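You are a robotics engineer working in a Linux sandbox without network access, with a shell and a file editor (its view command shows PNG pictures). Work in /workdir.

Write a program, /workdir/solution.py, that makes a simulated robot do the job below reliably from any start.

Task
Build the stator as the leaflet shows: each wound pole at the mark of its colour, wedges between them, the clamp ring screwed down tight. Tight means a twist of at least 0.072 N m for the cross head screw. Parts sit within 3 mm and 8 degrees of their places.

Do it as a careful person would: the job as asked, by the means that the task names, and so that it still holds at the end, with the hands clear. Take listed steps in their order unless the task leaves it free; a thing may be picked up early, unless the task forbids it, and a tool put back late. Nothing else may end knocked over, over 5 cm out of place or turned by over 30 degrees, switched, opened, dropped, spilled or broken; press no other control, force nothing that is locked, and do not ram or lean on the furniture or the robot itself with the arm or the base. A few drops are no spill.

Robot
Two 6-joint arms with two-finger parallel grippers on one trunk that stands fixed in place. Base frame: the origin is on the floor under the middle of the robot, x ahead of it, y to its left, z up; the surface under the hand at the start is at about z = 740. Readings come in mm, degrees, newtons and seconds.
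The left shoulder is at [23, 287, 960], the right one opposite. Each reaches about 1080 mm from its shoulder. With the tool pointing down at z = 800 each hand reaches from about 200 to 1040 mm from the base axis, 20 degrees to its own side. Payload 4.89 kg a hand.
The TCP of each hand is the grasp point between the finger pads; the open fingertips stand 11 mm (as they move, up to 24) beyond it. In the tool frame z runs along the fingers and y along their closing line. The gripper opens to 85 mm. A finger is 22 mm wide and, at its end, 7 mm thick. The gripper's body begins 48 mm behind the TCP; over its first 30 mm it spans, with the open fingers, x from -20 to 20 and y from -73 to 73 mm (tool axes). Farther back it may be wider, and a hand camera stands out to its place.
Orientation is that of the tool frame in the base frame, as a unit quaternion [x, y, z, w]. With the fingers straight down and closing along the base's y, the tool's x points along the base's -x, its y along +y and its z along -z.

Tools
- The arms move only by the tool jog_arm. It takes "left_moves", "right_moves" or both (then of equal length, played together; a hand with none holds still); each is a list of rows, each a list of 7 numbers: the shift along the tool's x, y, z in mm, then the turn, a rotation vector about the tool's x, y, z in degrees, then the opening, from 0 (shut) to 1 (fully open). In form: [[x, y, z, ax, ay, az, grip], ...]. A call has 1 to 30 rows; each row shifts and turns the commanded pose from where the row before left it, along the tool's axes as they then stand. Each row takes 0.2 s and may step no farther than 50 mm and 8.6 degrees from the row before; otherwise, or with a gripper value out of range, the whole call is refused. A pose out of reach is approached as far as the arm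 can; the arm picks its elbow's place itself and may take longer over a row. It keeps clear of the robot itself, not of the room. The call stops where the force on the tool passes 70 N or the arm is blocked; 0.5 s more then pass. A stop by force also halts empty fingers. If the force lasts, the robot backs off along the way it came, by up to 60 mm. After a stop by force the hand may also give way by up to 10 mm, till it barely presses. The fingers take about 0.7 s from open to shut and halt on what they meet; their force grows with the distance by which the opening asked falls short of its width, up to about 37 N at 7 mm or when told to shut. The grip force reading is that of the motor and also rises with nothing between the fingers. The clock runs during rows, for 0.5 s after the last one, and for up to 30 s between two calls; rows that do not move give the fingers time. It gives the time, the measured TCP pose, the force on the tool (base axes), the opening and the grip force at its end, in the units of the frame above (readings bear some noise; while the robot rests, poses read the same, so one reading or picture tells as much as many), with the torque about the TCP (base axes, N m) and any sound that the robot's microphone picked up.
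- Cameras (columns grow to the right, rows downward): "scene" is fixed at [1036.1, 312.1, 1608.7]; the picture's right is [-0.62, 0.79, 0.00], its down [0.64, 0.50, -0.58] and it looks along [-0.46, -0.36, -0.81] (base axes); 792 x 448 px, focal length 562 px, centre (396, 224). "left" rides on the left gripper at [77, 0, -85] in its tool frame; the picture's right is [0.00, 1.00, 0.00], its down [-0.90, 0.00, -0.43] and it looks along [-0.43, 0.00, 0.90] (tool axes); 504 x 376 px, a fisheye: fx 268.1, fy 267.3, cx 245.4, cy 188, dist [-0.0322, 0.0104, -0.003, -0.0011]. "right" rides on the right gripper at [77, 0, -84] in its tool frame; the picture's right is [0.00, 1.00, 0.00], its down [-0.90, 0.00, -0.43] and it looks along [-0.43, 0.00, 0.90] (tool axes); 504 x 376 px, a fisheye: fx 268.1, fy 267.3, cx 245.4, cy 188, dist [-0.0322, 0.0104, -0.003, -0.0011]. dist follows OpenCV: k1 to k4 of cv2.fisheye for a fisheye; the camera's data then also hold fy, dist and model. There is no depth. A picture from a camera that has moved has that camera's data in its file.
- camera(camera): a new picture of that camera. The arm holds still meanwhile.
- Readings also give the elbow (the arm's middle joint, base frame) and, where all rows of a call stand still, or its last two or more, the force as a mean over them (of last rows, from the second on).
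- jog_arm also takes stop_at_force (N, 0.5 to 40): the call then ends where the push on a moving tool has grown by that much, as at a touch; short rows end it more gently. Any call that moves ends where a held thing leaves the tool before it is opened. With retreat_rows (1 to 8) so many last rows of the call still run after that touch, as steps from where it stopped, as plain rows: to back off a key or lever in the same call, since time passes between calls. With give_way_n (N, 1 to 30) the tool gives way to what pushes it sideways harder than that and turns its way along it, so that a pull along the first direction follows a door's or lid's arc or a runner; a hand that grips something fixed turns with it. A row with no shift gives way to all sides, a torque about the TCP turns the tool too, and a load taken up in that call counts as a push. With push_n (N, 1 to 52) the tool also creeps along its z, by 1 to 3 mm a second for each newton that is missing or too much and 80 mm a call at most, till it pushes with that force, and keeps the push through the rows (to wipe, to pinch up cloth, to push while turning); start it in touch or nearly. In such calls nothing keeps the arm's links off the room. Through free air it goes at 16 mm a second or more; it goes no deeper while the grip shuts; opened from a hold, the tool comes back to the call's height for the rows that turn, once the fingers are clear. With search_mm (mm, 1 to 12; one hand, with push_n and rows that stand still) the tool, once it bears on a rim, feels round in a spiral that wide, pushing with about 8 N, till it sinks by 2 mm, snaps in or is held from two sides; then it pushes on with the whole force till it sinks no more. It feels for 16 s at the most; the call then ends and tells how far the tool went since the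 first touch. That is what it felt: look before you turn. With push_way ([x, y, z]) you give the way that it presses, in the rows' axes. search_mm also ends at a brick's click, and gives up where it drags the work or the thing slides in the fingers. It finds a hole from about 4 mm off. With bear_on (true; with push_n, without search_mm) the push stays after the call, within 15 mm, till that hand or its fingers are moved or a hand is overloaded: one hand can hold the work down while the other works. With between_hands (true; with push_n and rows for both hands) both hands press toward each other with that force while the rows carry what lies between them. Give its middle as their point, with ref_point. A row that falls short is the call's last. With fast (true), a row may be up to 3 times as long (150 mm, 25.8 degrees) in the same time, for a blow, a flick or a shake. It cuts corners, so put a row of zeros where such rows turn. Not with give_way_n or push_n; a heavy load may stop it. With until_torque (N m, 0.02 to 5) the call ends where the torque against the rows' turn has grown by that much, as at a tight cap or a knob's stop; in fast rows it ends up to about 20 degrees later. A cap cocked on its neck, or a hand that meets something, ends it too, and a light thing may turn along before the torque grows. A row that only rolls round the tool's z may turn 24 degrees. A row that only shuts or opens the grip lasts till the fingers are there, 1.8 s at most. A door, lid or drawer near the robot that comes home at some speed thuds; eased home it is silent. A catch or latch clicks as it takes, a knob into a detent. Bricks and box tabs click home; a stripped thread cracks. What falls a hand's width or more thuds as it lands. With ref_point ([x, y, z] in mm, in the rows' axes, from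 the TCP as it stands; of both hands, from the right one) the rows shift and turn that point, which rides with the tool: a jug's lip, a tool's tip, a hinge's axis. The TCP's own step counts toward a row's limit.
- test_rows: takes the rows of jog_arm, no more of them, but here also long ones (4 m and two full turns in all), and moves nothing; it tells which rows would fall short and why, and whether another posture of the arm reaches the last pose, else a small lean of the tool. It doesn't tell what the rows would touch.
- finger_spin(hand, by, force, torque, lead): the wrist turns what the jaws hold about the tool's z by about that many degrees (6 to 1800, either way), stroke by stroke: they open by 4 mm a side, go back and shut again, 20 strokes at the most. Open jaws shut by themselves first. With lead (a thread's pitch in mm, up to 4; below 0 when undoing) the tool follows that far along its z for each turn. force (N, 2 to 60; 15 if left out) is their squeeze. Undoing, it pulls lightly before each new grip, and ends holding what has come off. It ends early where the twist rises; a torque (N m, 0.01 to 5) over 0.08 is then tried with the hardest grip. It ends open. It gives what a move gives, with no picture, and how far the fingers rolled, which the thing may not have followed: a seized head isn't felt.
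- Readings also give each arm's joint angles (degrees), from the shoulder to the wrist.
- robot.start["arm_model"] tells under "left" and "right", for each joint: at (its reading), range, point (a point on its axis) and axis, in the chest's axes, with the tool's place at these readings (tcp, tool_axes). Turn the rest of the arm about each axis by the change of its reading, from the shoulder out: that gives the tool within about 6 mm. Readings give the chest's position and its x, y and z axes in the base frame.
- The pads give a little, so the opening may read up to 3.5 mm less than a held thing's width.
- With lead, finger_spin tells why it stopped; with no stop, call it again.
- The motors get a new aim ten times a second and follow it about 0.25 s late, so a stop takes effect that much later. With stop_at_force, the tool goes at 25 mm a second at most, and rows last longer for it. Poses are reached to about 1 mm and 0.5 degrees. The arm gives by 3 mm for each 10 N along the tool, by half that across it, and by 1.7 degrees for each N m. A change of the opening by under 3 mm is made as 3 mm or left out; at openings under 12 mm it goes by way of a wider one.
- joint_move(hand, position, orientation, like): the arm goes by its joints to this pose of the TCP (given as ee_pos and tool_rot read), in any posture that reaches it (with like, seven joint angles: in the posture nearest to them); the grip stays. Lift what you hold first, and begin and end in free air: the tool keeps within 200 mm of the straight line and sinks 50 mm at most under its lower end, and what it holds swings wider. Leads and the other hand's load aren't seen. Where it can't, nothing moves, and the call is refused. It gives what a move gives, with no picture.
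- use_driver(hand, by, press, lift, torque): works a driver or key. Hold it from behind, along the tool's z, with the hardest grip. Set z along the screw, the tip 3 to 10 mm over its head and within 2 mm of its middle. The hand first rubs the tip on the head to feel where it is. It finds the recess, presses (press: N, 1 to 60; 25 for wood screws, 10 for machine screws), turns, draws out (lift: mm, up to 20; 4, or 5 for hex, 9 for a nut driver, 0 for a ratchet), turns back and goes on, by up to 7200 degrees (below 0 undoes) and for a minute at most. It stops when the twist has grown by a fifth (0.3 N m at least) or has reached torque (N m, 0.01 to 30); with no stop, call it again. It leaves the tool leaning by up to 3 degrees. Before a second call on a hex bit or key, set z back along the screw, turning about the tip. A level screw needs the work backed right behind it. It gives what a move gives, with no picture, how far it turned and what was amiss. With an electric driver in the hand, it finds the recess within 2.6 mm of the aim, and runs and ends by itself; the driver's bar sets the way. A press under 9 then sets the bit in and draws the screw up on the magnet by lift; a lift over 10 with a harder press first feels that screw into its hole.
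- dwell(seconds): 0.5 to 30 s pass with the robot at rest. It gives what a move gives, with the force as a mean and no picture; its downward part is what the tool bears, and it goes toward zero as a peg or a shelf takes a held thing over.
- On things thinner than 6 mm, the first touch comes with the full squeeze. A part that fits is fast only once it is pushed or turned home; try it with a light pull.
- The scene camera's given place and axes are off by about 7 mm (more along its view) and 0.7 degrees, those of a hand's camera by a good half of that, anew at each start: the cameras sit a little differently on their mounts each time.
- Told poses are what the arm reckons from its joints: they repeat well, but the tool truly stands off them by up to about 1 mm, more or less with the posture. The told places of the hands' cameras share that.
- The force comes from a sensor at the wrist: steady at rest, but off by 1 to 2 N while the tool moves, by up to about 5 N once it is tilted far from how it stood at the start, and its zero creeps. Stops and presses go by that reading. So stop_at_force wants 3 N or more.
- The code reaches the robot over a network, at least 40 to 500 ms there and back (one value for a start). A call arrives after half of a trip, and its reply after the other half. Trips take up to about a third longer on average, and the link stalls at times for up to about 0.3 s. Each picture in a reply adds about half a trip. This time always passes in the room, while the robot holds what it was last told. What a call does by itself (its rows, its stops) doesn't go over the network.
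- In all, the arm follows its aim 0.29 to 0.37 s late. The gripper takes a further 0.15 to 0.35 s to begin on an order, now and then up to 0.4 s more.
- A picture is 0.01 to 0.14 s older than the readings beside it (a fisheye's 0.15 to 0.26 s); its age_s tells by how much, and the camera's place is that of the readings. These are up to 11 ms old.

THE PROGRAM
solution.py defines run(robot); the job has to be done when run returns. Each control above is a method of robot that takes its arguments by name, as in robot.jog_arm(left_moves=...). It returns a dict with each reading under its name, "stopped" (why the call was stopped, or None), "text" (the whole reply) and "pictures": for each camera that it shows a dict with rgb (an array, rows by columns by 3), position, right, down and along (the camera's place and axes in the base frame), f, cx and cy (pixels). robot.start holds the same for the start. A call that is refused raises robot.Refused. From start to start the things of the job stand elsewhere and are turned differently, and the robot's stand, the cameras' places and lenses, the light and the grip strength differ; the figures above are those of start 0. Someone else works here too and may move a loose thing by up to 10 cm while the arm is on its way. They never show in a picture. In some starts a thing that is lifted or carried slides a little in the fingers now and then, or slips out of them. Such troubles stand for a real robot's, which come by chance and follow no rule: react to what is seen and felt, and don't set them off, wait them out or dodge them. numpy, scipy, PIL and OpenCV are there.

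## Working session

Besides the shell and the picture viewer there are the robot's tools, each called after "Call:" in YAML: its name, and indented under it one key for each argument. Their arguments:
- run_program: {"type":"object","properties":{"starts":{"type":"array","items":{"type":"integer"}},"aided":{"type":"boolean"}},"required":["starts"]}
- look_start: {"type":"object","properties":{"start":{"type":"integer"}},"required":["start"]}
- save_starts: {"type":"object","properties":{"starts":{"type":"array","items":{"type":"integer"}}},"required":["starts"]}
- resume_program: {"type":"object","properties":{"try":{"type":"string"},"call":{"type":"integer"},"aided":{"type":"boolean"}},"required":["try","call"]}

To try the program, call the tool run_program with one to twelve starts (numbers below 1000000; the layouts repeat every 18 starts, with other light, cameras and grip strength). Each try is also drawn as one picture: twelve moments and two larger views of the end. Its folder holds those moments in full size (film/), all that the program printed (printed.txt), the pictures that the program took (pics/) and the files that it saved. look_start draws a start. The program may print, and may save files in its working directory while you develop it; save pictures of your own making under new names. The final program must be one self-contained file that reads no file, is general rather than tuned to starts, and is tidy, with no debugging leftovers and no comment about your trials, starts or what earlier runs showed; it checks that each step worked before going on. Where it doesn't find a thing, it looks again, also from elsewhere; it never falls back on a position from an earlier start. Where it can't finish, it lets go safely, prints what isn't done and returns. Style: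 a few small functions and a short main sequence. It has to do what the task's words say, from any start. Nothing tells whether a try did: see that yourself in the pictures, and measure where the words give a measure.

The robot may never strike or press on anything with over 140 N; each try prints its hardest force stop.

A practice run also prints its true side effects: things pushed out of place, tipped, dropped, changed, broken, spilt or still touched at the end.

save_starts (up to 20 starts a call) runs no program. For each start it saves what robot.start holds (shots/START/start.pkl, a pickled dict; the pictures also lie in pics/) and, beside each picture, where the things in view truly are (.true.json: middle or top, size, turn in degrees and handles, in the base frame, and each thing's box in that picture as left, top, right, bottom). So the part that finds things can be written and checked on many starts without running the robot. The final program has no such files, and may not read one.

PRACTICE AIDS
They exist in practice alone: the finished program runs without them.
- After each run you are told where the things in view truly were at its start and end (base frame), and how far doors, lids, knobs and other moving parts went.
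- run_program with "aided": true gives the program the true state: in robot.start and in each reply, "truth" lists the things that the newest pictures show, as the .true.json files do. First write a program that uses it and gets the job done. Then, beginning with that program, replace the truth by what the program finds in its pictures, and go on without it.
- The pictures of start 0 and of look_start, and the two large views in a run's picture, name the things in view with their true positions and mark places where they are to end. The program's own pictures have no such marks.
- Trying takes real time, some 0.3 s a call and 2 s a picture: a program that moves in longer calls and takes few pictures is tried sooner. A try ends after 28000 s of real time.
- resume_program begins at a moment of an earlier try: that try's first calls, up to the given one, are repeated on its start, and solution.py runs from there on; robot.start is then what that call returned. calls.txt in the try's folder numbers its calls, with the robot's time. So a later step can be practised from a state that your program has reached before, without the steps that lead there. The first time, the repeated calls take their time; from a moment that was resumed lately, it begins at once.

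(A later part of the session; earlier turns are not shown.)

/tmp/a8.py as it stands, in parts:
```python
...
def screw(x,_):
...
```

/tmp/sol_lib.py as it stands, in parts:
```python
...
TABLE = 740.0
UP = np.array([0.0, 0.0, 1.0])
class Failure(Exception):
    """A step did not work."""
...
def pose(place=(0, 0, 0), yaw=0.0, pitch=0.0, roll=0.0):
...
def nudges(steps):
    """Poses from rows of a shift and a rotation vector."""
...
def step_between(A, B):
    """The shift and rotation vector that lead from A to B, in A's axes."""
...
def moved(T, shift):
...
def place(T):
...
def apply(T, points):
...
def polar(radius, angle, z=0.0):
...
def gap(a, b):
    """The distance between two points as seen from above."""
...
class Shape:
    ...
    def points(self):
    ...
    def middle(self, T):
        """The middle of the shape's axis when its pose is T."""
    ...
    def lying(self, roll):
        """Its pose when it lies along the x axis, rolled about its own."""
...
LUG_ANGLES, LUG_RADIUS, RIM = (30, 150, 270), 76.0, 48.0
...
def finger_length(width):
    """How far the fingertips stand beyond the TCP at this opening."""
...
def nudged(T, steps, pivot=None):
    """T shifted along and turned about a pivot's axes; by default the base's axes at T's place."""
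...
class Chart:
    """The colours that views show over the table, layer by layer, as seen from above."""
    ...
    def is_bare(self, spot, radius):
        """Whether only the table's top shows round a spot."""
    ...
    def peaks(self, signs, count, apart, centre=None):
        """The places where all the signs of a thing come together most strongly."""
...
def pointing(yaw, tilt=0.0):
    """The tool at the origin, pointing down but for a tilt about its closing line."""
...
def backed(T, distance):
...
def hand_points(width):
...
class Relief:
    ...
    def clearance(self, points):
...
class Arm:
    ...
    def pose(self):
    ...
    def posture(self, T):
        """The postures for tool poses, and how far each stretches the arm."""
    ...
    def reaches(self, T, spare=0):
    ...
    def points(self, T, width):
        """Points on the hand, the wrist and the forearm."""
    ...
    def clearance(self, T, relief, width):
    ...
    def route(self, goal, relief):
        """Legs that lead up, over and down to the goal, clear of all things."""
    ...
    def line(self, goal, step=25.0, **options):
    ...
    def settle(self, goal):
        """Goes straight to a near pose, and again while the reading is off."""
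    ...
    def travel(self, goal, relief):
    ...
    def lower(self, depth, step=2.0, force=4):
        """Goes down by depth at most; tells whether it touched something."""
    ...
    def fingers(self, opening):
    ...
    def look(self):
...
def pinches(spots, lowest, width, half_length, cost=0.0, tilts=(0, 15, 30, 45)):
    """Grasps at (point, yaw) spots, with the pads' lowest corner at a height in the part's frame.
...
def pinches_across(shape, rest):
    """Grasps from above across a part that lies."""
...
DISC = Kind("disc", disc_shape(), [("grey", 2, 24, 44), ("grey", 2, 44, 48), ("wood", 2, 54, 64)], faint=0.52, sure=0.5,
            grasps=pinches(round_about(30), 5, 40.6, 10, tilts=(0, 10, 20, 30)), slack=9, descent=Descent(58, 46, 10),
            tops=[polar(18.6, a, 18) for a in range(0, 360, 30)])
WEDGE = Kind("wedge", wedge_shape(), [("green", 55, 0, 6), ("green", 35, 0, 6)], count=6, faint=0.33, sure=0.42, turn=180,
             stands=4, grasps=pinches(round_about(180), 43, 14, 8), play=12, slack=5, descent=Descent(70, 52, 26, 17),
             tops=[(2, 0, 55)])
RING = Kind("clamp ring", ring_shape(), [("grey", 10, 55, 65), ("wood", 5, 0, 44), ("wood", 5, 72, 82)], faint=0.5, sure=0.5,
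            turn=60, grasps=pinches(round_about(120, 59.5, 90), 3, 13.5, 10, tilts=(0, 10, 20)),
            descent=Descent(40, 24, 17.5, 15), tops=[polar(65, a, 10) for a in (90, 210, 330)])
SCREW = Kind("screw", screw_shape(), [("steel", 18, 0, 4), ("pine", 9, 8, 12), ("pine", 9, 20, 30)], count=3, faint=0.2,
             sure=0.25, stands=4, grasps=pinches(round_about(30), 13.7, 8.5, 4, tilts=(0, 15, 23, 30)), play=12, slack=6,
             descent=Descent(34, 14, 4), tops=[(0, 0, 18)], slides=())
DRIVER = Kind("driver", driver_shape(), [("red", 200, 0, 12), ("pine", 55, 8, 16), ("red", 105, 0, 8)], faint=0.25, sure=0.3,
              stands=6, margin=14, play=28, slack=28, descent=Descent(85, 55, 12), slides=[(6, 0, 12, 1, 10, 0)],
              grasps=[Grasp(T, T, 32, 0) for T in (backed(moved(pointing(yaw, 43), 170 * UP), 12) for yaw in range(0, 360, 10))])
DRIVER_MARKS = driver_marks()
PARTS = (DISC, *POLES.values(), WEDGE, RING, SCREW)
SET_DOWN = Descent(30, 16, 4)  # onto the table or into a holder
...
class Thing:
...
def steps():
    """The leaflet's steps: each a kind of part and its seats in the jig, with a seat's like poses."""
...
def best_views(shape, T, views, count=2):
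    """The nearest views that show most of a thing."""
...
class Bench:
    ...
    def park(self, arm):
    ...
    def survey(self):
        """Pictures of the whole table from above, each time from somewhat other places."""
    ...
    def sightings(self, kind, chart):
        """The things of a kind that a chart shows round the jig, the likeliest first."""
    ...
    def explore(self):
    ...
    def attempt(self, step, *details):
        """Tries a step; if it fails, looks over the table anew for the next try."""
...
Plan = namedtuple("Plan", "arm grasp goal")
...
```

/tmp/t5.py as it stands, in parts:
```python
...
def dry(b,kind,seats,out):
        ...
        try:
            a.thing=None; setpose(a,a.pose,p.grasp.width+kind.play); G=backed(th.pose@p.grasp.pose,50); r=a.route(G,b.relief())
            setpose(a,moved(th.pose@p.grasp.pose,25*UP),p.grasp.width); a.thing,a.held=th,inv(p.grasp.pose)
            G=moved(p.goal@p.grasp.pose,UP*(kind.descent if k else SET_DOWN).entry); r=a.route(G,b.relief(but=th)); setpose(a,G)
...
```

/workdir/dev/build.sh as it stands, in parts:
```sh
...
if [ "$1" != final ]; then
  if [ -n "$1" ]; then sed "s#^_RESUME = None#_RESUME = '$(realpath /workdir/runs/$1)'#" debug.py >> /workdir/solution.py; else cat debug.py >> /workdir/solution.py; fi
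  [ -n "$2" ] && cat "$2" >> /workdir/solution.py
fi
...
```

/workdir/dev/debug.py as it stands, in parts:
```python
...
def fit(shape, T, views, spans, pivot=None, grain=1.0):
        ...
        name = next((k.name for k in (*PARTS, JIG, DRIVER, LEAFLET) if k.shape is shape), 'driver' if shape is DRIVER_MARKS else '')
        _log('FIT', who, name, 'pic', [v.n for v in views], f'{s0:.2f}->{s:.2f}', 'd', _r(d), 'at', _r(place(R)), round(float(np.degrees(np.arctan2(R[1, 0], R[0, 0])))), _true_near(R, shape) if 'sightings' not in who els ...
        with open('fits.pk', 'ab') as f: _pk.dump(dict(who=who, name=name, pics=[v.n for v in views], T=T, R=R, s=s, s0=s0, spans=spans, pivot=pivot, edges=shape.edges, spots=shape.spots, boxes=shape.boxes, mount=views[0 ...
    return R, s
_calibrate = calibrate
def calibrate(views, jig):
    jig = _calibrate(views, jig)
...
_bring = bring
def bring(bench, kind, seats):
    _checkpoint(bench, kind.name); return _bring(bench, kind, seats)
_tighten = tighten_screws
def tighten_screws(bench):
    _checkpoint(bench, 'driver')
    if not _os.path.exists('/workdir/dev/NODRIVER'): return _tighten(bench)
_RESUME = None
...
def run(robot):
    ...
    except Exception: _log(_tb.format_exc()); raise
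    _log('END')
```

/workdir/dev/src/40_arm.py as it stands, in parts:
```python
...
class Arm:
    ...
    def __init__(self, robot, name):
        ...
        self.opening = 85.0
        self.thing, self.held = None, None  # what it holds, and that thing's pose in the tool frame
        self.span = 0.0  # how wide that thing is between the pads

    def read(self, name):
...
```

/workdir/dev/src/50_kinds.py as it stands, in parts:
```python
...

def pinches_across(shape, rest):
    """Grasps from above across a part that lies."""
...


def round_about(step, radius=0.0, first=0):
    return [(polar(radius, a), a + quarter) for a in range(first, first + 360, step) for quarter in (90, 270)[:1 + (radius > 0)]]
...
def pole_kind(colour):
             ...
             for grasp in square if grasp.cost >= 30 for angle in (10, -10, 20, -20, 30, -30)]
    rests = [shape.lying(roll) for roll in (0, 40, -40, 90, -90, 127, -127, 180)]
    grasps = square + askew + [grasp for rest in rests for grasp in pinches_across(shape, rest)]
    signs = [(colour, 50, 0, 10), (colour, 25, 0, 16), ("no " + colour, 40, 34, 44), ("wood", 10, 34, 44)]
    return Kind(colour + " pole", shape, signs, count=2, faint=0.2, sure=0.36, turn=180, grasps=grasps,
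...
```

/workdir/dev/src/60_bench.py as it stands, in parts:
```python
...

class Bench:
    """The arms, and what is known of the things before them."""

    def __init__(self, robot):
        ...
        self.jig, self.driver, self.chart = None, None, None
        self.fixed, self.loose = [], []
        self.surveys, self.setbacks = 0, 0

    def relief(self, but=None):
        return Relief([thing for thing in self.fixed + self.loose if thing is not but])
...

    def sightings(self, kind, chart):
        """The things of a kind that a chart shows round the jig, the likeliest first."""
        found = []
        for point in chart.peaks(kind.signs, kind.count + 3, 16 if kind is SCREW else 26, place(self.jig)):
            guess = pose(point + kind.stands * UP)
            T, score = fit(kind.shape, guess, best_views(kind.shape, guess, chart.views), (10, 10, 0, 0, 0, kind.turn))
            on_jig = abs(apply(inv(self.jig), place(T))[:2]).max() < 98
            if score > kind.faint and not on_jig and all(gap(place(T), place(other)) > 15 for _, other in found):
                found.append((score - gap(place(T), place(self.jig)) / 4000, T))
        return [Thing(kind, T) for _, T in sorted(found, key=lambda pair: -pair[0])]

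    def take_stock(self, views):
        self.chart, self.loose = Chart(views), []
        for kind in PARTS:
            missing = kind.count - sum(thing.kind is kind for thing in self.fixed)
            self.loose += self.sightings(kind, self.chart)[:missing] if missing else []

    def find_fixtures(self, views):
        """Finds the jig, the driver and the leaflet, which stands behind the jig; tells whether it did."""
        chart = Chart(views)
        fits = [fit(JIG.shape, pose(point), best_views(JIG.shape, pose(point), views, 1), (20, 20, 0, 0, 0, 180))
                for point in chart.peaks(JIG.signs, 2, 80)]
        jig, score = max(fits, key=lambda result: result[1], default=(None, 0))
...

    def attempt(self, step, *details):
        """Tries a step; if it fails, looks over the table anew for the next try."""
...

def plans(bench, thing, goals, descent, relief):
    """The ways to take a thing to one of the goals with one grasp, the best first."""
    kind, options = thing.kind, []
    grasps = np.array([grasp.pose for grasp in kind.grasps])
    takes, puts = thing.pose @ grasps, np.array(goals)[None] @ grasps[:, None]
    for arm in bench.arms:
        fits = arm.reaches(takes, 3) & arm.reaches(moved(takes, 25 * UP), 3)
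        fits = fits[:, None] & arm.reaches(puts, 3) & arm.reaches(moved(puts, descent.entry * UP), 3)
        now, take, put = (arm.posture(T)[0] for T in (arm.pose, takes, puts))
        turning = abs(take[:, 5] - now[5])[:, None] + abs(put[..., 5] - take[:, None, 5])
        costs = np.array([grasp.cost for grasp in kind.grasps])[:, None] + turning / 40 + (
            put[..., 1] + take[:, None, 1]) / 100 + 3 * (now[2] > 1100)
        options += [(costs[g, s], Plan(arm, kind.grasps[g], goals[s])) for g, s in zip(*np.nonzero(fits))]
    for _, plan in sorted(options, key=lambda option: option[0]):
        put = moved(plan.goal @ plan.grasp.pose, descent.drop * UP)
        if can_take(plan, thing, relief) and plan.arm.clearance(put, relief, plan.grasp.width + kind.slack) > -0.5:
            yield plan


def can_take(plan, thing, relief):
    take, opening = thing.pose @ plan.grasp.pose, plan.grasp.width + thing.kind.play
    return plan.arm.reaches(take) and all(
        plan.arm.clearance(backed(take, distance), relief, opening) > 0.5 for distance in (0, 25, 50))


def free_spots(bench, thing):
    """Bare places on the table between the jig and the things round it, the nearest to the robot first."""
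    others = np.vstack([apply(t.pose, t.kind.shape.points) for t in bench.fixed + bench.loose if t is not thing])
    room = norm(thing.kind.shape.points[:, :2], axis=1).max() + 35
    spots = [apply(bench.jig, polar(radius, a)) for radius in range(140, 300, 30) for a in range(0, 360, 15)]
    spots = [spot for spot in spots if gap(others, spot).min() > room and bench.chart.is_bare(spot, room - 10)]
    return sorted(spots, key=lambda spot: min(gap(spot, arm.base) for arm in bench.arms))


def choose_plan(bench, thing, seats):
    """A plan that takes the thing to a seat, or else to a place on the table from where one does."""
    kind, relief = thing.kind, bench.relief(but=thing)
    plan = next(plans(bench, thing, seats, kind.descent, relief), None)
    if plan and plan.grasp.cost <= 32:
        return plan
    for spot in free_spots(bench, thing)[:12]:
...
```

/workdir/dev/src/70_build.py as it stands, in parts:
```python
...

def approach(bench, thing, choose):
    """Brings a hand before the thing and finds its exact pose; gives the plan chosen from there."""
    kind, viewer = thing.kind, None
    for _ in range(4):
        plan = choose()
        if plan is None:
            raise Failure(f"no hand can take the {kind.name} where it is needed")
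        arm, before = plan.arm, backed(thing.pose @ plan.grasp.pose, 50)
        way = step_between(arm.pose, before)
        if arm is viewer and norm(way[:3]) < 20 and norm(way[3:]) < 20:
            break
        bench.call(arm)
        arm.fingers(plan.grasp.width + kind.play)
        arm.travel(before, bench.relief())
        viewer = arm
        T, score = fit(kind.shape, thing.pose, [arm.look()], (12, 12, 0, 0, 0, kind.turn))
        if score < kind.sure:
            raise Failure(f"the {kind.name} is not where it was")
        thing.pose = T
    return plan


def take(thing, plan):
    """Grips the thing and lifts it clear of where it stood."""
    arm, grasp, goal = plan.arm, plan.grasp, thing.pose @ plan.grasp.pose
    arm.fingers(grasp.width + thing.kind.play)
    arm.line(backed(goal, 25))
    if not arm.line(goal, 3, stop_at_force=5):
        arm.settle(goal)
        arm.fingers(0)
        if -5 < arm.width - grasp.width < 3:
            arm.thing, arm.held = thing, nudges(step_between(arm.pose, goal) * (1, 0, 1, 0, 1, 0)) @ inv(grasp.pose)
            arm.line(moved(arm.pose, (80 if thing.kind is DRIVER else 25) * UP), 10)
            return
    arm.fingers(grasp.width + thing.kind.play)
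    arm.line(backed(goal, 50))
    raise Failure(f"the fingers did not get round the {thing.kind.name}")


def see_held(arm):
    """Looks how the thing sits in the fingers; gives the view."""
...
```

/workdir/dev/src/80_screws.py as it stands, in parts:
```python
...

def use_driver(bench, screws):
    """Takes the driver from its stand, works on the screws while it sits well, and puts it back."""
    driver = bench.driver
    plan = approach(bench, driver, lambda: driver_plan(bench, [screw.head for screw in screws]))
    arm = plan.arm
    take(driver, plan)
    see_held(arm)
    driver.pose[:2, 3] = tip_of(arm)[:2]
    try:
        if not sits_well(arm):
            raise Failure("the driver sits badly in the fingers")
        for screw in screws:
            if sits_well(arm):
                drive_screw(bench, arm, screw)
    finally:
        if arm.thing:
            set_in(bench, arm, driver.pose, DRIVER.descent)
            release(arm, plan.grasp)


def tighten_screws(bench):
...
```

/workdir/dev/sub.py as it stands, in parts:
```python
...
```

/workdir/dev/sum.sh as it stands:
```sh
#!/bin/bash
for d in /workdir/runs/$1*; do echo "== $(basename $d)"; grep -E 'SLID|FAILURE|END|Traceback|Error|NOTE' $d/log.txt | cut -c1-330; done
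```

```bash
cd /workdir/dev; python3 - <<'E'
import sys; sys.path.insert(0,'/workdir/dev')
from sub import *
sub('40','''
        self.span = 0.0  # how wide that thing is between the pads''','')
sub('40','''        self.thing, self.held = None, None  # what it holds, and that thing's pose in the tool frame''','''        self.thing, self.held = None, None  # what it holds, and that thing's pose in the tool frame''')
sub('50','''    rests = [shape.lying(roll) for roll in (0, 40, -40, 90, -90, 127, -127, 180)]
    grasps = square + askew + [grasp for rest in rests for grasp in pinches_across(shape, rest)]
''','''    rests = [shape.lying(roll) for roll in (0, 40, -40, 90, -90, 127, -127, 180)]
    grasps = square + askew + [grasp for rest in rests for grasp in pinches_across(shape, rest)]
''')
sub('60','''class Bench:
''','''def locate(kind, guess, views, span):
    """The pose and rating of a thing near a guess; where it does not plainly stand, it may have fallen over."""
    spot = np.r_[kind.shape.middle(guess)[:2], TABLE]
    upright = guess if guess[2, 2] > 0.9 else pose(spot + kind.stands * UP)
    fits = [fit(kind.shape, upright, views, (span, span, 0, 0, 0, kind.turn))]
    for rest in kind.rests if fits[0][1] < 0.42 else ():
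        T, score = fit(kind.shape, moved(rest, spot), views, (20, 20, 0, 0, 0, 180))
        fits.append((T, score - 0.08))
    return max(fits, key=lambda result: result[1])


class Bench:
''')
sub('60','''        self.fixed, self.loose = [], []
        self.surveys, self.setbacks = 0, 0
''','''        self.fixed, self.loose = [], []
        self.blanks = []  # places where a close look found nothing
        self.surveys, self.setbacks = 0, 0
''')
between('60','    def sightings(self','    def find_fixtures','''    def sightings(self, kind, chart):
        """The things of a kind that a chart shows round the jig, the likeliest first."""
        found = []
        for point in chart.peaks(kind.signs, kind.count + 3, 16 if kind is SCREW else 26, place(self.jig)):
            guess = pose(point + kind.stands * UP)
            if abs(apply(inv(self.jig), point)[:2]).max() > 92:
                T, score = locate(kind, guess, best_views(kind.shape, guess, chart.views), 10)
                spot = kind.shape.middle(T)
                if score > kind.faint and all(gap(spot, other) > 15 for _, other, _ in found):
                    doubt = gap(spot, place(self.jig)) / 4000 + sum(0.1 for blank in self.blanks if gap(spot, blank) < 15)
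                    found.append((doubt - score, spot, Thing(kind, T)))
        return [thing for _, _, thing in sorted(found, key=lambda entry: entry[0])]

    def take_stock(self, views):
        self.chart, self.loose = Chart(views), []
        for kind in PARTS:
            missing = kind.count - sum(thing.kind is kind for thing in self.fixed)
            self.loose += self.sightings(kind, self.chart)[:missing] if missing else []
        for driver in self.sightings(DRIVER, self.chart)[:1]:
            self.driver.pose = driver.pose

''')
between('60','    def attempt(self','def calibrate','''
''')
between('60','def plans(bench',None,'''def plans(bench, thing, goals, descent, relief):
    """The ways to take a thing to one of the goals with one grasp, the best first."""
    kind, options = thing.kind, []
    takes = thing.pose @ [grasp.before for grasp in kind.grasps]
    puts = np.array(goals)[None] @ np.array([grasp.after for grasp in kind.grasps])[:, None]
    for arm in bench.arms:
        fits = arm.reaches(takes, 3) & arm.reaches(moved(takes, 25 * UP), 3)
        fits = fits[:, None] & arm.reaches(puts, 3) & arm.reaches(moved(puts, descent.entry * UP), 3)
        now, take, put = (arm.posture(T)[0] for T in (arm.pose, takes, puts))
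        turning = abs(take[:, 5] - now[5])[:, None] + abs(put[..., 5] - take[:, None, 5])
        costs = np.array([grasp.cost for grasp in kind.grasps])[:, None] + turning / 40 + (
            put[..., 1] + take[:, None, 1]) / 100 + 3 * (now[2] > 1100)
        options += [(costs[g, s], Plan(arm, kind.grasps[g], goals[s])) for g, s in zip(*np.nonzero(fits))]
    blocked = set()
    for _, plan in sorted(options, key=lambda option: option[0]):
        put, key = moved(plan.goal @ plan.grasp.after, descent.drop * UP), (plan.arm, id(plan.grasp))
        if key in blocked or not can_take(plan, thing, relief):
            blocked.add(key)
        elif plan.arm.clearance(put, relief, plan.grasp.width + kind.slack) > -0.5:
            yield plan


def can_take(plan, thing, relief):
    take, opening = thing.pose @ plan.grasp.before, plan.grasp.width + thing.kind.play
    return plan.arm.reaches(take) and all(
        plan.arm.clearance(backed(take, distance), relief, opening) > 0.5 for distance in (0, 25, 50))


def free_spots(bench, thing):
    """Bare places on the table between the jig and the things round it, the nearest to the robot first."""
    others = np.vstack([apply(t.pose, t.kind.shape.points) for t in bench.fixed + bench.loose if t is not thing])
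    room = norm(thing.kind.shape.points[:, :2], axis=1).max() + 35
    spots = [apply(bench.jig, polar(radius, a)) for radius in range(140, 300, 30) for a in range(0, 360, 15)]
    spots = [spot for spot in spots if gap(others, spot).min() > room and bench.chart.is_bare(spot, room - 10)]
    return sorted(spots, key=lambda spot: min(gap(spot, arm.base) for arm in bench.arms))


def turns(spot, rest=np.eye(4)):
    return [pose(np.r_[spot[:2], TABLE], yaw) @ rest for yaw in range(0, 360, 30)]


def detour(bench, thing, relief, suits, rest=np.eye(4)):
    """A plan that sets the thing down on the table, in a pose that suits what is to follow."""
    for spot in free_spots(bench, thing)[:12]:
        stops = [T for T in turns(spot, rest) if suits(Thing(thing.kind, T))]
        for plan in plans(bench, thing, stops, SET_DOWN, relief) if stops else ():
            return plan
    return None


def choose_plan(bench, thing, seats):
    """A plan that takes the thing to a seat, or else stands it or turns it on the table so that one will."""
    relief = bench.relief(but=thing)

    def to_seat(thing, most):
        plan = next(plans(bench, thing, seats, thing.kind.descent, relief), None)
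        return plan if plan and plan.grasp.cost <= most else None

    def to_stand(thing):
        plan = next(plans(bench, thing, turns(place(thing.pose)), SET_DOWN, relief), None)
        return plan and plan.grasp.cost < 70

    plan = to_seat(thing, 32) or detour(bench, thing, relief, lambda stop: to_seat(stop, 20)) or to_seat(thing, np.inf)
    if plan is None and thing.pose[2, 2] < 0.9:
        rest = moved(thing.pose, -np.r_[thing.kind.shape.middle(thing.pose)[:2], TABLE])
        return detour(bench, thing, relief, to_stand, rest)
    return plan


def next_move(bench, kind, seats):
    """A part of this kind that a hand can take, or else a neighbour in its way, and how to plan for it."""
    wanted = [thing for thing in bench.loose if thing.kind is kind]
    if not wanted:
        raise Failure(f"a {kind.name} was not found")
    for thing in wanted:
        if choose_plan(bench, thing, seats):
            return thing, lambda: choose_plan(bench, thing, seats)
    spot = kind.shape.middle(wanted[0].pose)
    for thing in sorted(bench.loose, key=lambda other: gap(place(other.pose), spot)):
        def aside():
            return detour(bench, thing, bench.relief(but=thing), lambda stop: gap(place(stop.pose), spot) > 130)

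        if thing.kind not in (kind, WEDGE, SCREW) and gap(place(thing.pose), spot) < 120 and aside():
            return thing, aside
    raise Failure(f"no hand can take the {kind.name} where it is needed")
''')
between('70','def approach(bench',None,'''def approach(bench, thing, choose):
    """Brings a hand before the thing and finds its exact pose; gives the plan chosen from there."""
    kind, viewer = thing.kind, None
    for _ in range(4):
        plan = choose()
        if plan is None:
            raise Failure(f"no hand can take the {kind.name} where it is needed")
        arm, before = plan.arm, backed(thing.pose @ plan.grasp.before, 50)
        way = step_between(arm.pose, before)
        if arm is viewer and norm(way[:3]) < 20 and norm(way[3:]) < 20:
            return plan
        bench.call(arm)
        arm.fingers(plan.grasp.width + kind.play)
        arm.travel(before, bench.relief())
        viewer = arm
        T, score = locate(kind, thing.pose, [arm.look()], 15)
        if score < kind.sure:
            bench.blanks.append(kind.shape.middle(thing.pose))
            raise Failure(f"the {kind.name} is not where it was")
        thing.pose = T
    return plan


def take(thing, plan):
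    """Grips the thing and lifts it clear of where it stood."""
    arm, grasp, goal = plan.arm, plan.grasp, thing.pose @ plan.grasp.before
    arm.fingers(grasp.width + thing.kind.play)
    arm.line(backed(goal, 25))
    if not arm.line(goal, 3, stop_at_force=5):
        arm.settle(goal)
        arm.fingers(0)
        if -5 < arm.width - grasp.width < 3:
            arm.thing, arm.held = thing, nudges(step_between(arm.pose, goal) * (1, 0, 1, 0, 1, 0)) @ inv(grasp.after)
            thing.pose = thing.pose if grasp.before is grasp.after else goal @ inv(grasp.after)
            arm.line(moved(arm.pose, (80 if thing.kind is DRIVER else 25) * UP), 10)
            return
    arm.fingers(grasp.width + thing.kind.play)
    arm.line(backed(goal, 50))
    raise Failure(f"the fingers did not get round the {thing.kind.name}")


def see_held(arm):
    """Looks how the thing sits in the fingers; gives the view."""
    view, expected, kind = arm.look(), arm.pose @ arm.held, arm.thing.kind
    closing = np.degrees(np.arctan2(-arm.pose[0, 1], arm.pose[1, 1]))
    pads = pose(apply(arm.pose, (0, 0, finger_length(arm.width) - 6)), closing)
    if kind is DRIVER:
        shape, near, lead = DRIVER_MARKS, (1, 0.5, 1, 0.7, 1, 0), 0.005
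    else:
        shape, near, lead = kind.shape, (1.5, 1.5, 0, 0, 0, 0), 0.04
    T, best = fit(shape, expected, [view], near, pads)
    centred = nudged(expected, step_between(pads, T @ inv(expected) @ pads) * (0, 1, 0, 1, 0, 0), pads)
    for spans in kind.slides:
        slid, score = fit(shape, centred, [view], spans, pads)
        if score > best + lead:
            T, best = slid, score
    arm.held = inv(arm.pose) @ T
    return view


def seeming_shift(bench, view):
    """How far off the jig stands by this hand's reckoning; the ring, once it is on, stands for it."""
    mark = next((thing for thing in bench.fixed if thing.kind is RING), bench.fixed[0])
    T, score = fit(mark.kind.shape, mark.pose, [view], (2.5, 2.5, 0, 0, 0, 0))
    shift = place(T) - place(mark.pose)
    return shift if score > 0.42 and norm(shift) < 3.5 else np.zeros(3)


def set_in(bench, arm, goal, descent):
    """Lowers the held thing into its place, trying round about where it catches, and lets go."""
    kind = arm.thing.kind
    arm.travel(moved(goal, descent.entry * UP) @ inv(arm.held), bench.relief(but=arm.thing))
    for offset in [0 * UP] * 2 + [polar(radius, a) for radius in (1.5, 3) for a in (0, 180, 120, 300, 240, 60)]:
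        view = see_held(arm)
        shift = seeming_shift(bench, view) if gap(place(goal), place(bench.jig)) < 90 else 0
        put = moved(goal, offset + shift) @ inv(arm.held)
        arm.line(moved(put, (descent.bite + 4) * UP))
        arm.settle(moved(put, (descent.bite + 4) * UP))
        arm.lower(descent.bite + 4 - (descent.drop or -3))
        if arm.pose[2, 3] - put[2, 3] < descent.caught:
            arm.thing.pose = goal
            return release(arm)
        arm.line(moved(arm.pose, (put[2, 3] + descent.entry - arm.pose[2, 3]) * UP), 10)
    raise Failure(f"the {kind.name} does not go in")


def release(arm):
    arm.fingers(arm.width + arm.thing.kind.slack)
    arm.line(moved(arm.pose, 25 * UP))
    arm.line(backed(arm.pose, 25))


def put_back(bench, arm):
    set_in(bench, arm, arm.thing.pose, DRIVER.descent if arm.thing.kind is DRIVER else SET_DOWN)


def press_home(arm, thing):
    """Feels for the thing's top with the shut fingers, and presses it down if it stands too high."""
    arm.fingers(0)
    hand = apply(arm.pose, hand_points(0))
    tip = hand[hand[:, 2] < hand[:, 2].min() + 1].mean(0)
    on_top = moved(arm.pose, min(apply(thing.pose, thing.kind.tops) - tip, key=norm))
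    arm.line(moved(on_top, 22 * UP))
    for force in (4, 12, 25):
        arm.lower(arm.pose[2, 3] - on_top[2, 3] + 6, force=force)
        height = arm.pose[2, 3] - on_top[2, 3]
        if height < 2.5:
            break
    arm.line(moved(on_top, 30 * UP))
    if abs(height) > 3:
        raise Failure(f"the {thing.kind.name} does not sit in its place")


def bring(bench, kind, seats):
    """Takes a part to one of the seats, which is then struck off, or to a better place on the table."""
    thing, choose = next_move(bench, kind, sum(seats, []))
    plan = approach(bench, thing, choose)
    others = [seat for seat in seats if all(T is not plan.goal for T in seat)]
    take(thing, plan)
    if len(others) == len(seats):
        return set_in(bench, plan.arm, plan.goal, SET_DOWN)
    set_in(bench, plan.arm, plan.goal, kind.descent)
    press_home(plan.arm, thing)
    seats[:] = others
    bench.loose.remove(thing)
    bench.fixed.append(thing)


def persist(bench, step, pending, *details):
    """Repeats a step till nothing is pending; after a failure it frees the hands and looks over the table anew."""
    for _ in range(4 * len(pending) + 8):
        try:
            step(bench, pending, *details)
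        except Failure as failure:
            print(f"Looking again: {failure}.")
            for arm in bench.arms:
                if arm.thing:
                    put_back(bench, arm)
            bench.take_stock(bench.survey())
        if not pending:
            return
    raise Failure("too many tries failed")


def install(bench, kind, seats):
    """Fills all the seats with parts of a kind; each seat is a list of like poses in the jig."""
    persist(bench, bring, [[bench.jig @ T for T in seat] for seat in seats], kind)
''')
sub('70','def bring(bench, kind, seats):','def bring(bench, seats, kind):')
between('80','def use_driver(bench',None,'''def use_driver(bench, screws):
    """Takes the driver from its stand, works on the screws while it sits well, and puts it back."""
    driver = bench.driver
    plan = approach(bench, driver, lambda: driver_plan(bench, [screw.head for screw in screws]))
    arm = plan.arm
    take(driver, plan)
    see_held(arm)
    driver.pose[:2, 3] = tip_of(arm)[:2]
    if not sits_well(arm):
        raise Failure("the driver sits badly in the fingers")
    while screws and sits_well(arm):
        drive_screw(bench, arm, screws[0])
        if screws[0].holds == 2:
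            screws.pop(0)
    put_back(bench, arm)


def tighten_screws(bench):
    persist(bench, use_driver, [Screw(apply(bench.jig, polar(LUG_RADIUS, a, HEAD))) for a in LUG_ANGLES])
''')
sub('debug.py','''def bring(bench, kind, seats):
    _checkpoint(bench, kind.name); return _bring(bench, kind, seats)''','''def bring(bench, seats, kind):
    _checkpoint(bench, kind.name); return _bring(bench, seats, kind)
_press = press_home
def press_home(arm, thing):
    _press(arm, thing); c = thing.kind.shape.middle(thing.pose)
    t = min([t for t in _D['truth'] or [] if thing.kind.name.split()[-1] in t['name']], key=lambda t: norm(t['centre'] - c), default=None)
    _log('SEAT', thing.kind.name, t and norm(t['centre'] - c) < 20 and (_r(t['centre'] - c), t['tilt'], t['foot_top_z']))''')
sub('debug.py',"    _log('END')","    import resource; _log('END', resource.getrusage(0).ru_maxrss // 1024, 'MB')")
sub('debug.py',"_log('FIT', who, name,","if 'locate' not in who or s > 0.3 or spans[0] < 20: _log('FIT', who, name,")
sub('debug.py',"""        with open('fits.pk', 'ab') as f: _pk.dump""","""        if 'sightings' not in who:
          with open('fits.pk', 'ab') as f: _pk.dump""")
E
sed -i 's/p.grasp.pose,50/p.grasp.before,50/; s/moved(th.pose@p.grasp.pose,25/moved(th.pose@p.grasp.before,25/; s/p.grasp.pose/p.grasp.after/g' /tmp/t5.py; ./build.sh; export OMP_NUM_THREADS=1; python3 /tmp/t5.py 0 1 2 3 4 5 6 7 8 9 10 11 12 13 14 15 16 17
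```

```text
ok
0 dis red red yel yel blu:r15 blu:r15 wed wed wed wed wed wed cla:r10 scr scr scr 1s
1 dis red red yel yel blu:l15 blu:l45S blu wed wed wed wed wed wed cla:r10 scr scr scr 1s
2 dis:l30S dis red:r15 red yel yel:r15 blu:l15 blu:l30 wed wed wed wed wed:r15 wed:r15 cla:r10 scr scr scr:r15 2s
3 dis red red yel yel blu:r15 blu wed wed wed wed wed wed cla:r-10 scr scr scr 2s
4 dis:l20S dis red red yel yel:r15 blu:l15S blu blu:l30 wed wed wed wed wed:r15 wed:r15 cla:r10 scr scr scr:r15 2s
5 dis red red yel:r15 yel:r30 blu:l30 blu:r45S blu wed wed wed wed wed wed cla:r10 scr scr scr 1s
6 dis:l10 red red yel yel:r15 blu:l15 blu:l30 wed wed wed wed wed:r15 wed:r15 cla:r10 scr scr scr:r15 1s
7 dis red red yel yel blu:r30S blu blu:l45S blu wed wed wed wed wed wed cla:r10 scr scr scr 2s
8 dis:l10S dis red red yel yel:r15 blu:l15 blu:l30 wed wed wed wed wed:r15 wed:r15 cla:r10 scr scr scr:r15 1s
9 dis:l10 red:l15 red yel yel blu:r15 blu:l30 wed wed wed wed wed:r15 wed:r15 cla:r10 scr scr scr:r15 1s
10 dis red red yel yel:r15 blu blu:l30 wed wed wed wed wed wed cla:r10 scr scr scr 1s
11 dis:l10 red red yel yel:l15 blu blu:l15 wed wed wed:r15 wed wed:l30 wed:l30 cla:r10 scr scr scr:l23 1s
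12 dis red red yel yel blu blu:r45S blu wed wed wed wed wed wed cla:r10 scr scr scr 1s
13 dis red red yel yel blu blu:r55S blu wed wed wed wed wed wed cla:r10 scr scr scr 1s
14 dis red red yel yel blu:l30 blu:r55S blu wed wed wed wed wed wed cla:r10 scr scr scr 1s
15 dis red red yel yel blu:r30 blu:r30S blu wed wed wed wed wed wed cla:r-10 scr scr scr 1s
16 dis red red yel yel blu:r15 blu:r30S blu wed wed wed wed wed wed cla:r10 scr scr scr 2s
17 dis red red yel:r15 yel blu:r30 blu:r30 wed wed wed wed wed wed cla:r10 scr scr scr 1s
```

```bash
cd /workdir/dev; cat > /tmp/t6.py <<'E'
import sys; sys.path.insert(0,'/tmp'); sys.path.insert(0,'/workdir/dev')
from t5 import *
rng=np.random.default_rng(int(sys.argv[1]))
def move(b,kind,seats):
    th,ch=next_move(b,kind,sum(seats,[])); p=ch(); a=p.arm
    k=[k for k,s in enumerate(seats) if any(T is p.goal for T in s)]; tag=''
    for o in b.arms:
        if o is not a: setpose(o,moved(pointing(0),(350,-400*o.side,1150)))
    try:
        a.thing=None; setpose(a,a.pose,p.grasp.width+kind.play); G=backed(th.pose@p.grasp.before,50); a.route(G,b.relief())
        setpose(a,moved(th.pose@p.grasp.before,25*UP),p.grasp.width); a.thing,a.held=th,inv(p.grasp.after)
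        G=moved(p.goal@p.grasp.after,UP*(kind.descent if k else SET_DOWN).entry); a.route(G,b.relief(but=th)); setpose(a,moved(G,20*UP))
    except Failure as e: tag='!ROUTE'
    a.thing=None; th.pose=p.goal
    if k: seats.pop(k[0]); b.loose.remove(th); b.fixed.append(th)
    return f"{'' if th.kind is kind else 'aside-'}{a.name[0]}{p.grasp.cost:.0f}{'' if k else 'S' if p.goal[2,2]>.9 else 'L'}{tag}"
for i in map(int,sys.argv[2:]):
  for rep in range(2):
    b=world(i); which=rng.integers(6); n=0; t=time.time()
    for kind,seats in list(steps())[:4]:
        seats=[[b.jig@T for T in s] for s in seats]
        while seats:
            th=[x for x in b.loose if x.kind is kind][0]
            if kind is not DISC and n==which:
                others=np.vstack([apply(x.pose,x.kind.shape.points) for x in b.fixed+b.loose if x is not th]); r=rng.choice([0,3,4,7,7,1,5])
                while True:
                    T=pose(place(th.pose)+polar(rng.uniform(10,45),rng.uniform(0,360)),rng.uniform(0,360))@kind.rests[r]
                    P=apply(T,kind.shape.points[::3])
                    if gap(P[:,None],others[None,::2]).min()>3 and abs(apply(inv(b.jig),P)[:,:2]).max(1).min()>92: break
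                th.pose=T; out=[]; spot=kind.shape.middle(T)
                try:
                    while th in b.loose and len(out)<7: out.append(move(b,kind,seats))
                except Failure as e: out.append('FAIL')
                print(i,kind.name[:3],spot[:2].round(),'rest',r,'tab',round(np.degrees(np.arctan2(T[1,2],T[0,2]))),out,f'{time.time()-t:.0f}s',flush=True); n=99; break
            k=len(seats)
            while len(seats)==k: move(b,kind,seats)
            n+=kind is not DISC
        if n>50: break
E
export OMP_NUM_THREADS=1; (python3 /tmp/t6.py 1 0 1 2 3 4 5 6 7 8 > /tmp/a.txt 2>&1 & python3 /tmp/t6.py 2 9 10 11 12 13 14 15 16 17 > /tmp/b.txt 2>&1; wait); cat /tmp/a.txt /tmp/b.txt
```

```text
0 yel [803.  43.] rest 7 tab -62 ['r67S', 'r0'] 1s
0 red [745.  85.] rest 4 tab -89 ['l45S', 'l0'] 1s
1 blu [ 952. -117.] rest 7 tab 109 ['l57S', 'l0'] 1s
1 red [739.  23.] rest 7 tab 73 ['r60L', 'l57S', 'l0'] 2s
2 yel [676. 109.] rest 3 tab 175 ['r45S', 'r15'] 1s
2 red [831.  73.] rest 5 tab -165 ['r0', 'aside-r0S', 'l115S', 'r0'] 7s
3 blu [853.  90.] rest 3 tab -174 ['r45S', 'r0'] 1s
3 red [748.  72.] rest 0 tab -139 ['r57S', 'r0'] 1s
4 blu [853. 214.] rest 5 tab 165 ['l155S', 'r0'] 1s
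4 yel [777.  87.] rest 0 tab -147 ['l57S', 'r0'] 1s
5 blu [951.  15.] rest 3 tab -176 ['r45S', 'r0'] 1s
5 blu [1029.  -83.] rest 1 tab -114 ['FAIL'] 3s
6 blu [826. 235.] rest 1 tab 69 ['l137S', 'r0'] 1s
6 yel [756.  36.] rest 0 tab -44 ['r60L', 'r67S', 'r0'] 2s
7 red [840.   9.] rest 7 tab -128 ['r57S', 'r0'] 1s
7 red [812.  47.] rest 1 tab 77 ['l137S', 'l0'] 1s
8 blu [903. 242.] rest 7 tab 54 ['r0', 'FAIL'] 4s
8 red [689. -44.] rest 7 tab -148 ['r57S', 'r0'] 1s
9 blu [843. 238.] rest 3 tab 33 ['l60L', 'r45'] 3s
9 yel [674.  47.] rest 7 tab -158 ['l57S', 'r0'] 1s
10 red [676.  12.] rest 3 tab 152 ['r45S', 'r15'] 1s
10 red [679.  47.] rest 7 tab -176 ['r57S', 'r15'] 1s
11 blu [822. 378.] rest 5 tab -27 ['l0', 'FAIL'] 5s
11 red [696. 104.] rest 7 tab 38 ['l60L', 'l57S', 'r0'] 2s
12 blu [935. -98.] rest 3 tab -174 ['l45S', 'l0'] 1s
12 blu [829. -99.] rest 7 tab 179 ['r60L', 'r57S', 'r0'] 3s
13 red [674.  42.] rest 7 tab 78 ['r60L', 'l57S', 'l0'] 3s
13 red [683.  88.] rest 0 tab 164 ['r57S', 'r0'] 1s
14 red [708.  80.] rest 5 tab -9 ['FAIL'] 2s
14 blu [960.  47.] rest 7 tab 71 ['r125S', 'r0', 'FAIL'] 6s
15 blu [ 936. -136.] rest 3 tab 41 ['FAIL'] 2s
15 red [ 794. -134.] rest 0 tab -179 ['r60L', 'l57S', 'l0'] 2s
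16 yel [824.  76.] rest 5 tab -138 ['l115S', 'l0'] 1s
16 red [733.  61.] rest 7 tab -112 ['r67S', 'r0'] 1s
17 blu [959.  12.] rest 7 tab -26 ['l90L', 'l57S', 'l0'] 3s
17 red [707.  38.] rest 1 tab 4 ['FAIL'] 3s
```

```bash
cd /workdir/dev; python3 - <<'E'
import sys; sys.path.insert(0,'/workdir/dev')
from sub import *
between('50','def pinches_across','def round_about','''def pinches_lying(shape, rest):
    """Grasps from above on a part that lies: across it, and end to end."""
    points = apply(rest, shape.points)
    middle, (length, width, _) = (points.min(0) + points.max(0)) / 2, np.ptp(points, axis=0)
    grasps = pinches([(middle - (6, 0, 0), yaw) for yaw in (0, 180)], 4, width, 20, 60)
    grasps += pinches([(middle, yaw) for yaw in (90, 270)], 4, length, 10, 75)
    return [grasp._replace(before=inv(rest) @ grasp.before, after=inv(rest) @ grasp.after) for grasp in grasps]


''')
sub('50','pinches_across(shape, rest)]','pinches_lying(shape, rest)]')
sub('60','''        plan = next(plans(bench, thing, turns(place(thing.pose)), SET_DOWN, relief), None)
        return plan and plan.grasp.cost < 70
''','''        return next(plans(bench, thing, turns(place(thing.pose)), SET_DOWN, relief), None)
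''')
sub('70','thing.pose = thing.pose if grasp.before is grasp.after else goal @ inv(grasp.after)','thing.pose = goal @ inv(grasp.after)')
E
export OMP_NUM_THREADS=1; (python3 /tmp/t6.py 1 0 1 2 3 4 5 6 7 8 > /tmp/a.txt 2>&1 & python3 /tmp/t6.py 2 9 10 11 12 13 14 15 16 17 > /tmp/b.txt 2>&1; wait); cat /tmp/a.txt /tmp/b.txt | grep -E "L'|FAIL|ROUTE|aside"
```

```text
1 red [739.  23.] rest 7 tab 73 ['r60L', 'l57S', 'l0'] 2s
2 red [831.  73.] rest 5 tab -165 ['l60L', 'l105S', 'r0'] 3s
5 blu [1029.  -83.] rest 1 tab -114 ['FAIL'] 3s
6 yel [756.  36.] rest 0 tab -44 ['r60L', 'r67S', 'r0'] 3s
8 blu [903. 242.] rest 7 tab 54 ['l90L', 'r57S', 'r0'] 3s
9 blu [843. 238.] rest 3 tab 33 ['l60L', 'r45'] 3s
11 blu [822. 378.] rest 5 tab -27 ['l60L', 'l105S', 'l0'] 3s
11 red [696. 104.] rest 7 tab 38 ['l60L', 'l105S', 'r0'] 2s
12 blu [829. -99.] rest 7 tab 179 ['r60L', 'r57S', 'r0'] 4s
13 red [674.  42.] rest 7 tab 78 ['r60L', 'l57S', 'l0'] 3s
14 red [708.  80.] rest 5 tab -9 ['r60L', 'r105S', 'r0'] 2s
14 blu [960.  47.] rest 7 tab 71 ['l90L', 'r67S', 'r0'] 3s
15 blu [ 936. -136.] rest 3 tab 41 ['r90L', 'l45S', 'l0'] 3s
15 red [ 794. -134.] rest 0 tab -179 ['r60L', 'l57S', 'l0'] 3s
17 blu [959.  12.] rest 7 tab -26 ['l90L', 'l57S', 'l0'] 3s
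17 red [707.  38.] rest 1 tab 4 ['r60L', 'l105S', 'l0'] 3s
```

```bash
cd /workdir/dev; cat > src/90_main.py <<'E'


# ------------------------------------------------------------------ the job

def undone(bench):
    missing = [(kind.count - sum(thing.kind is kind for thing in bench.fixed), kind.name) for kind in PARTS]
    return [f"{name} ({count} to put in)" for count, name in missing if count] + ["screwing the ring down"]


def retire(bench, arm):
    """Sets down whatever the hand still holds, and draws the arm back."""
    try:
        if arm.thing:
            arm.lower(arm.pose[2, 3] - TABLE)
            release(arm)
        bench.park(arm)
    except Failure as failure:
        print(f"The {arm.name} arm stays where it is: {failure}.")


def run(robot):
    bench = Bench(robot)
    try:
        bench.explore()
        for kind, seats in steps():
            install(bench, kind, seats)
        tighten_screws(bench)
        print("The stator is built and its screws are tight.")
    except Failure as failure:
        print(f"Stopped, as {failure}. Not done: {', '.join(undone(bench))}.")
    for arm in bench.arms:
        retire(bench, arm)
E
rm -f NODRIVER; sed -i 's/SLID|FAILURE|END/SLID|FAILURE|END/' sum.sh; ./build.sh
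```

```text
ok
```

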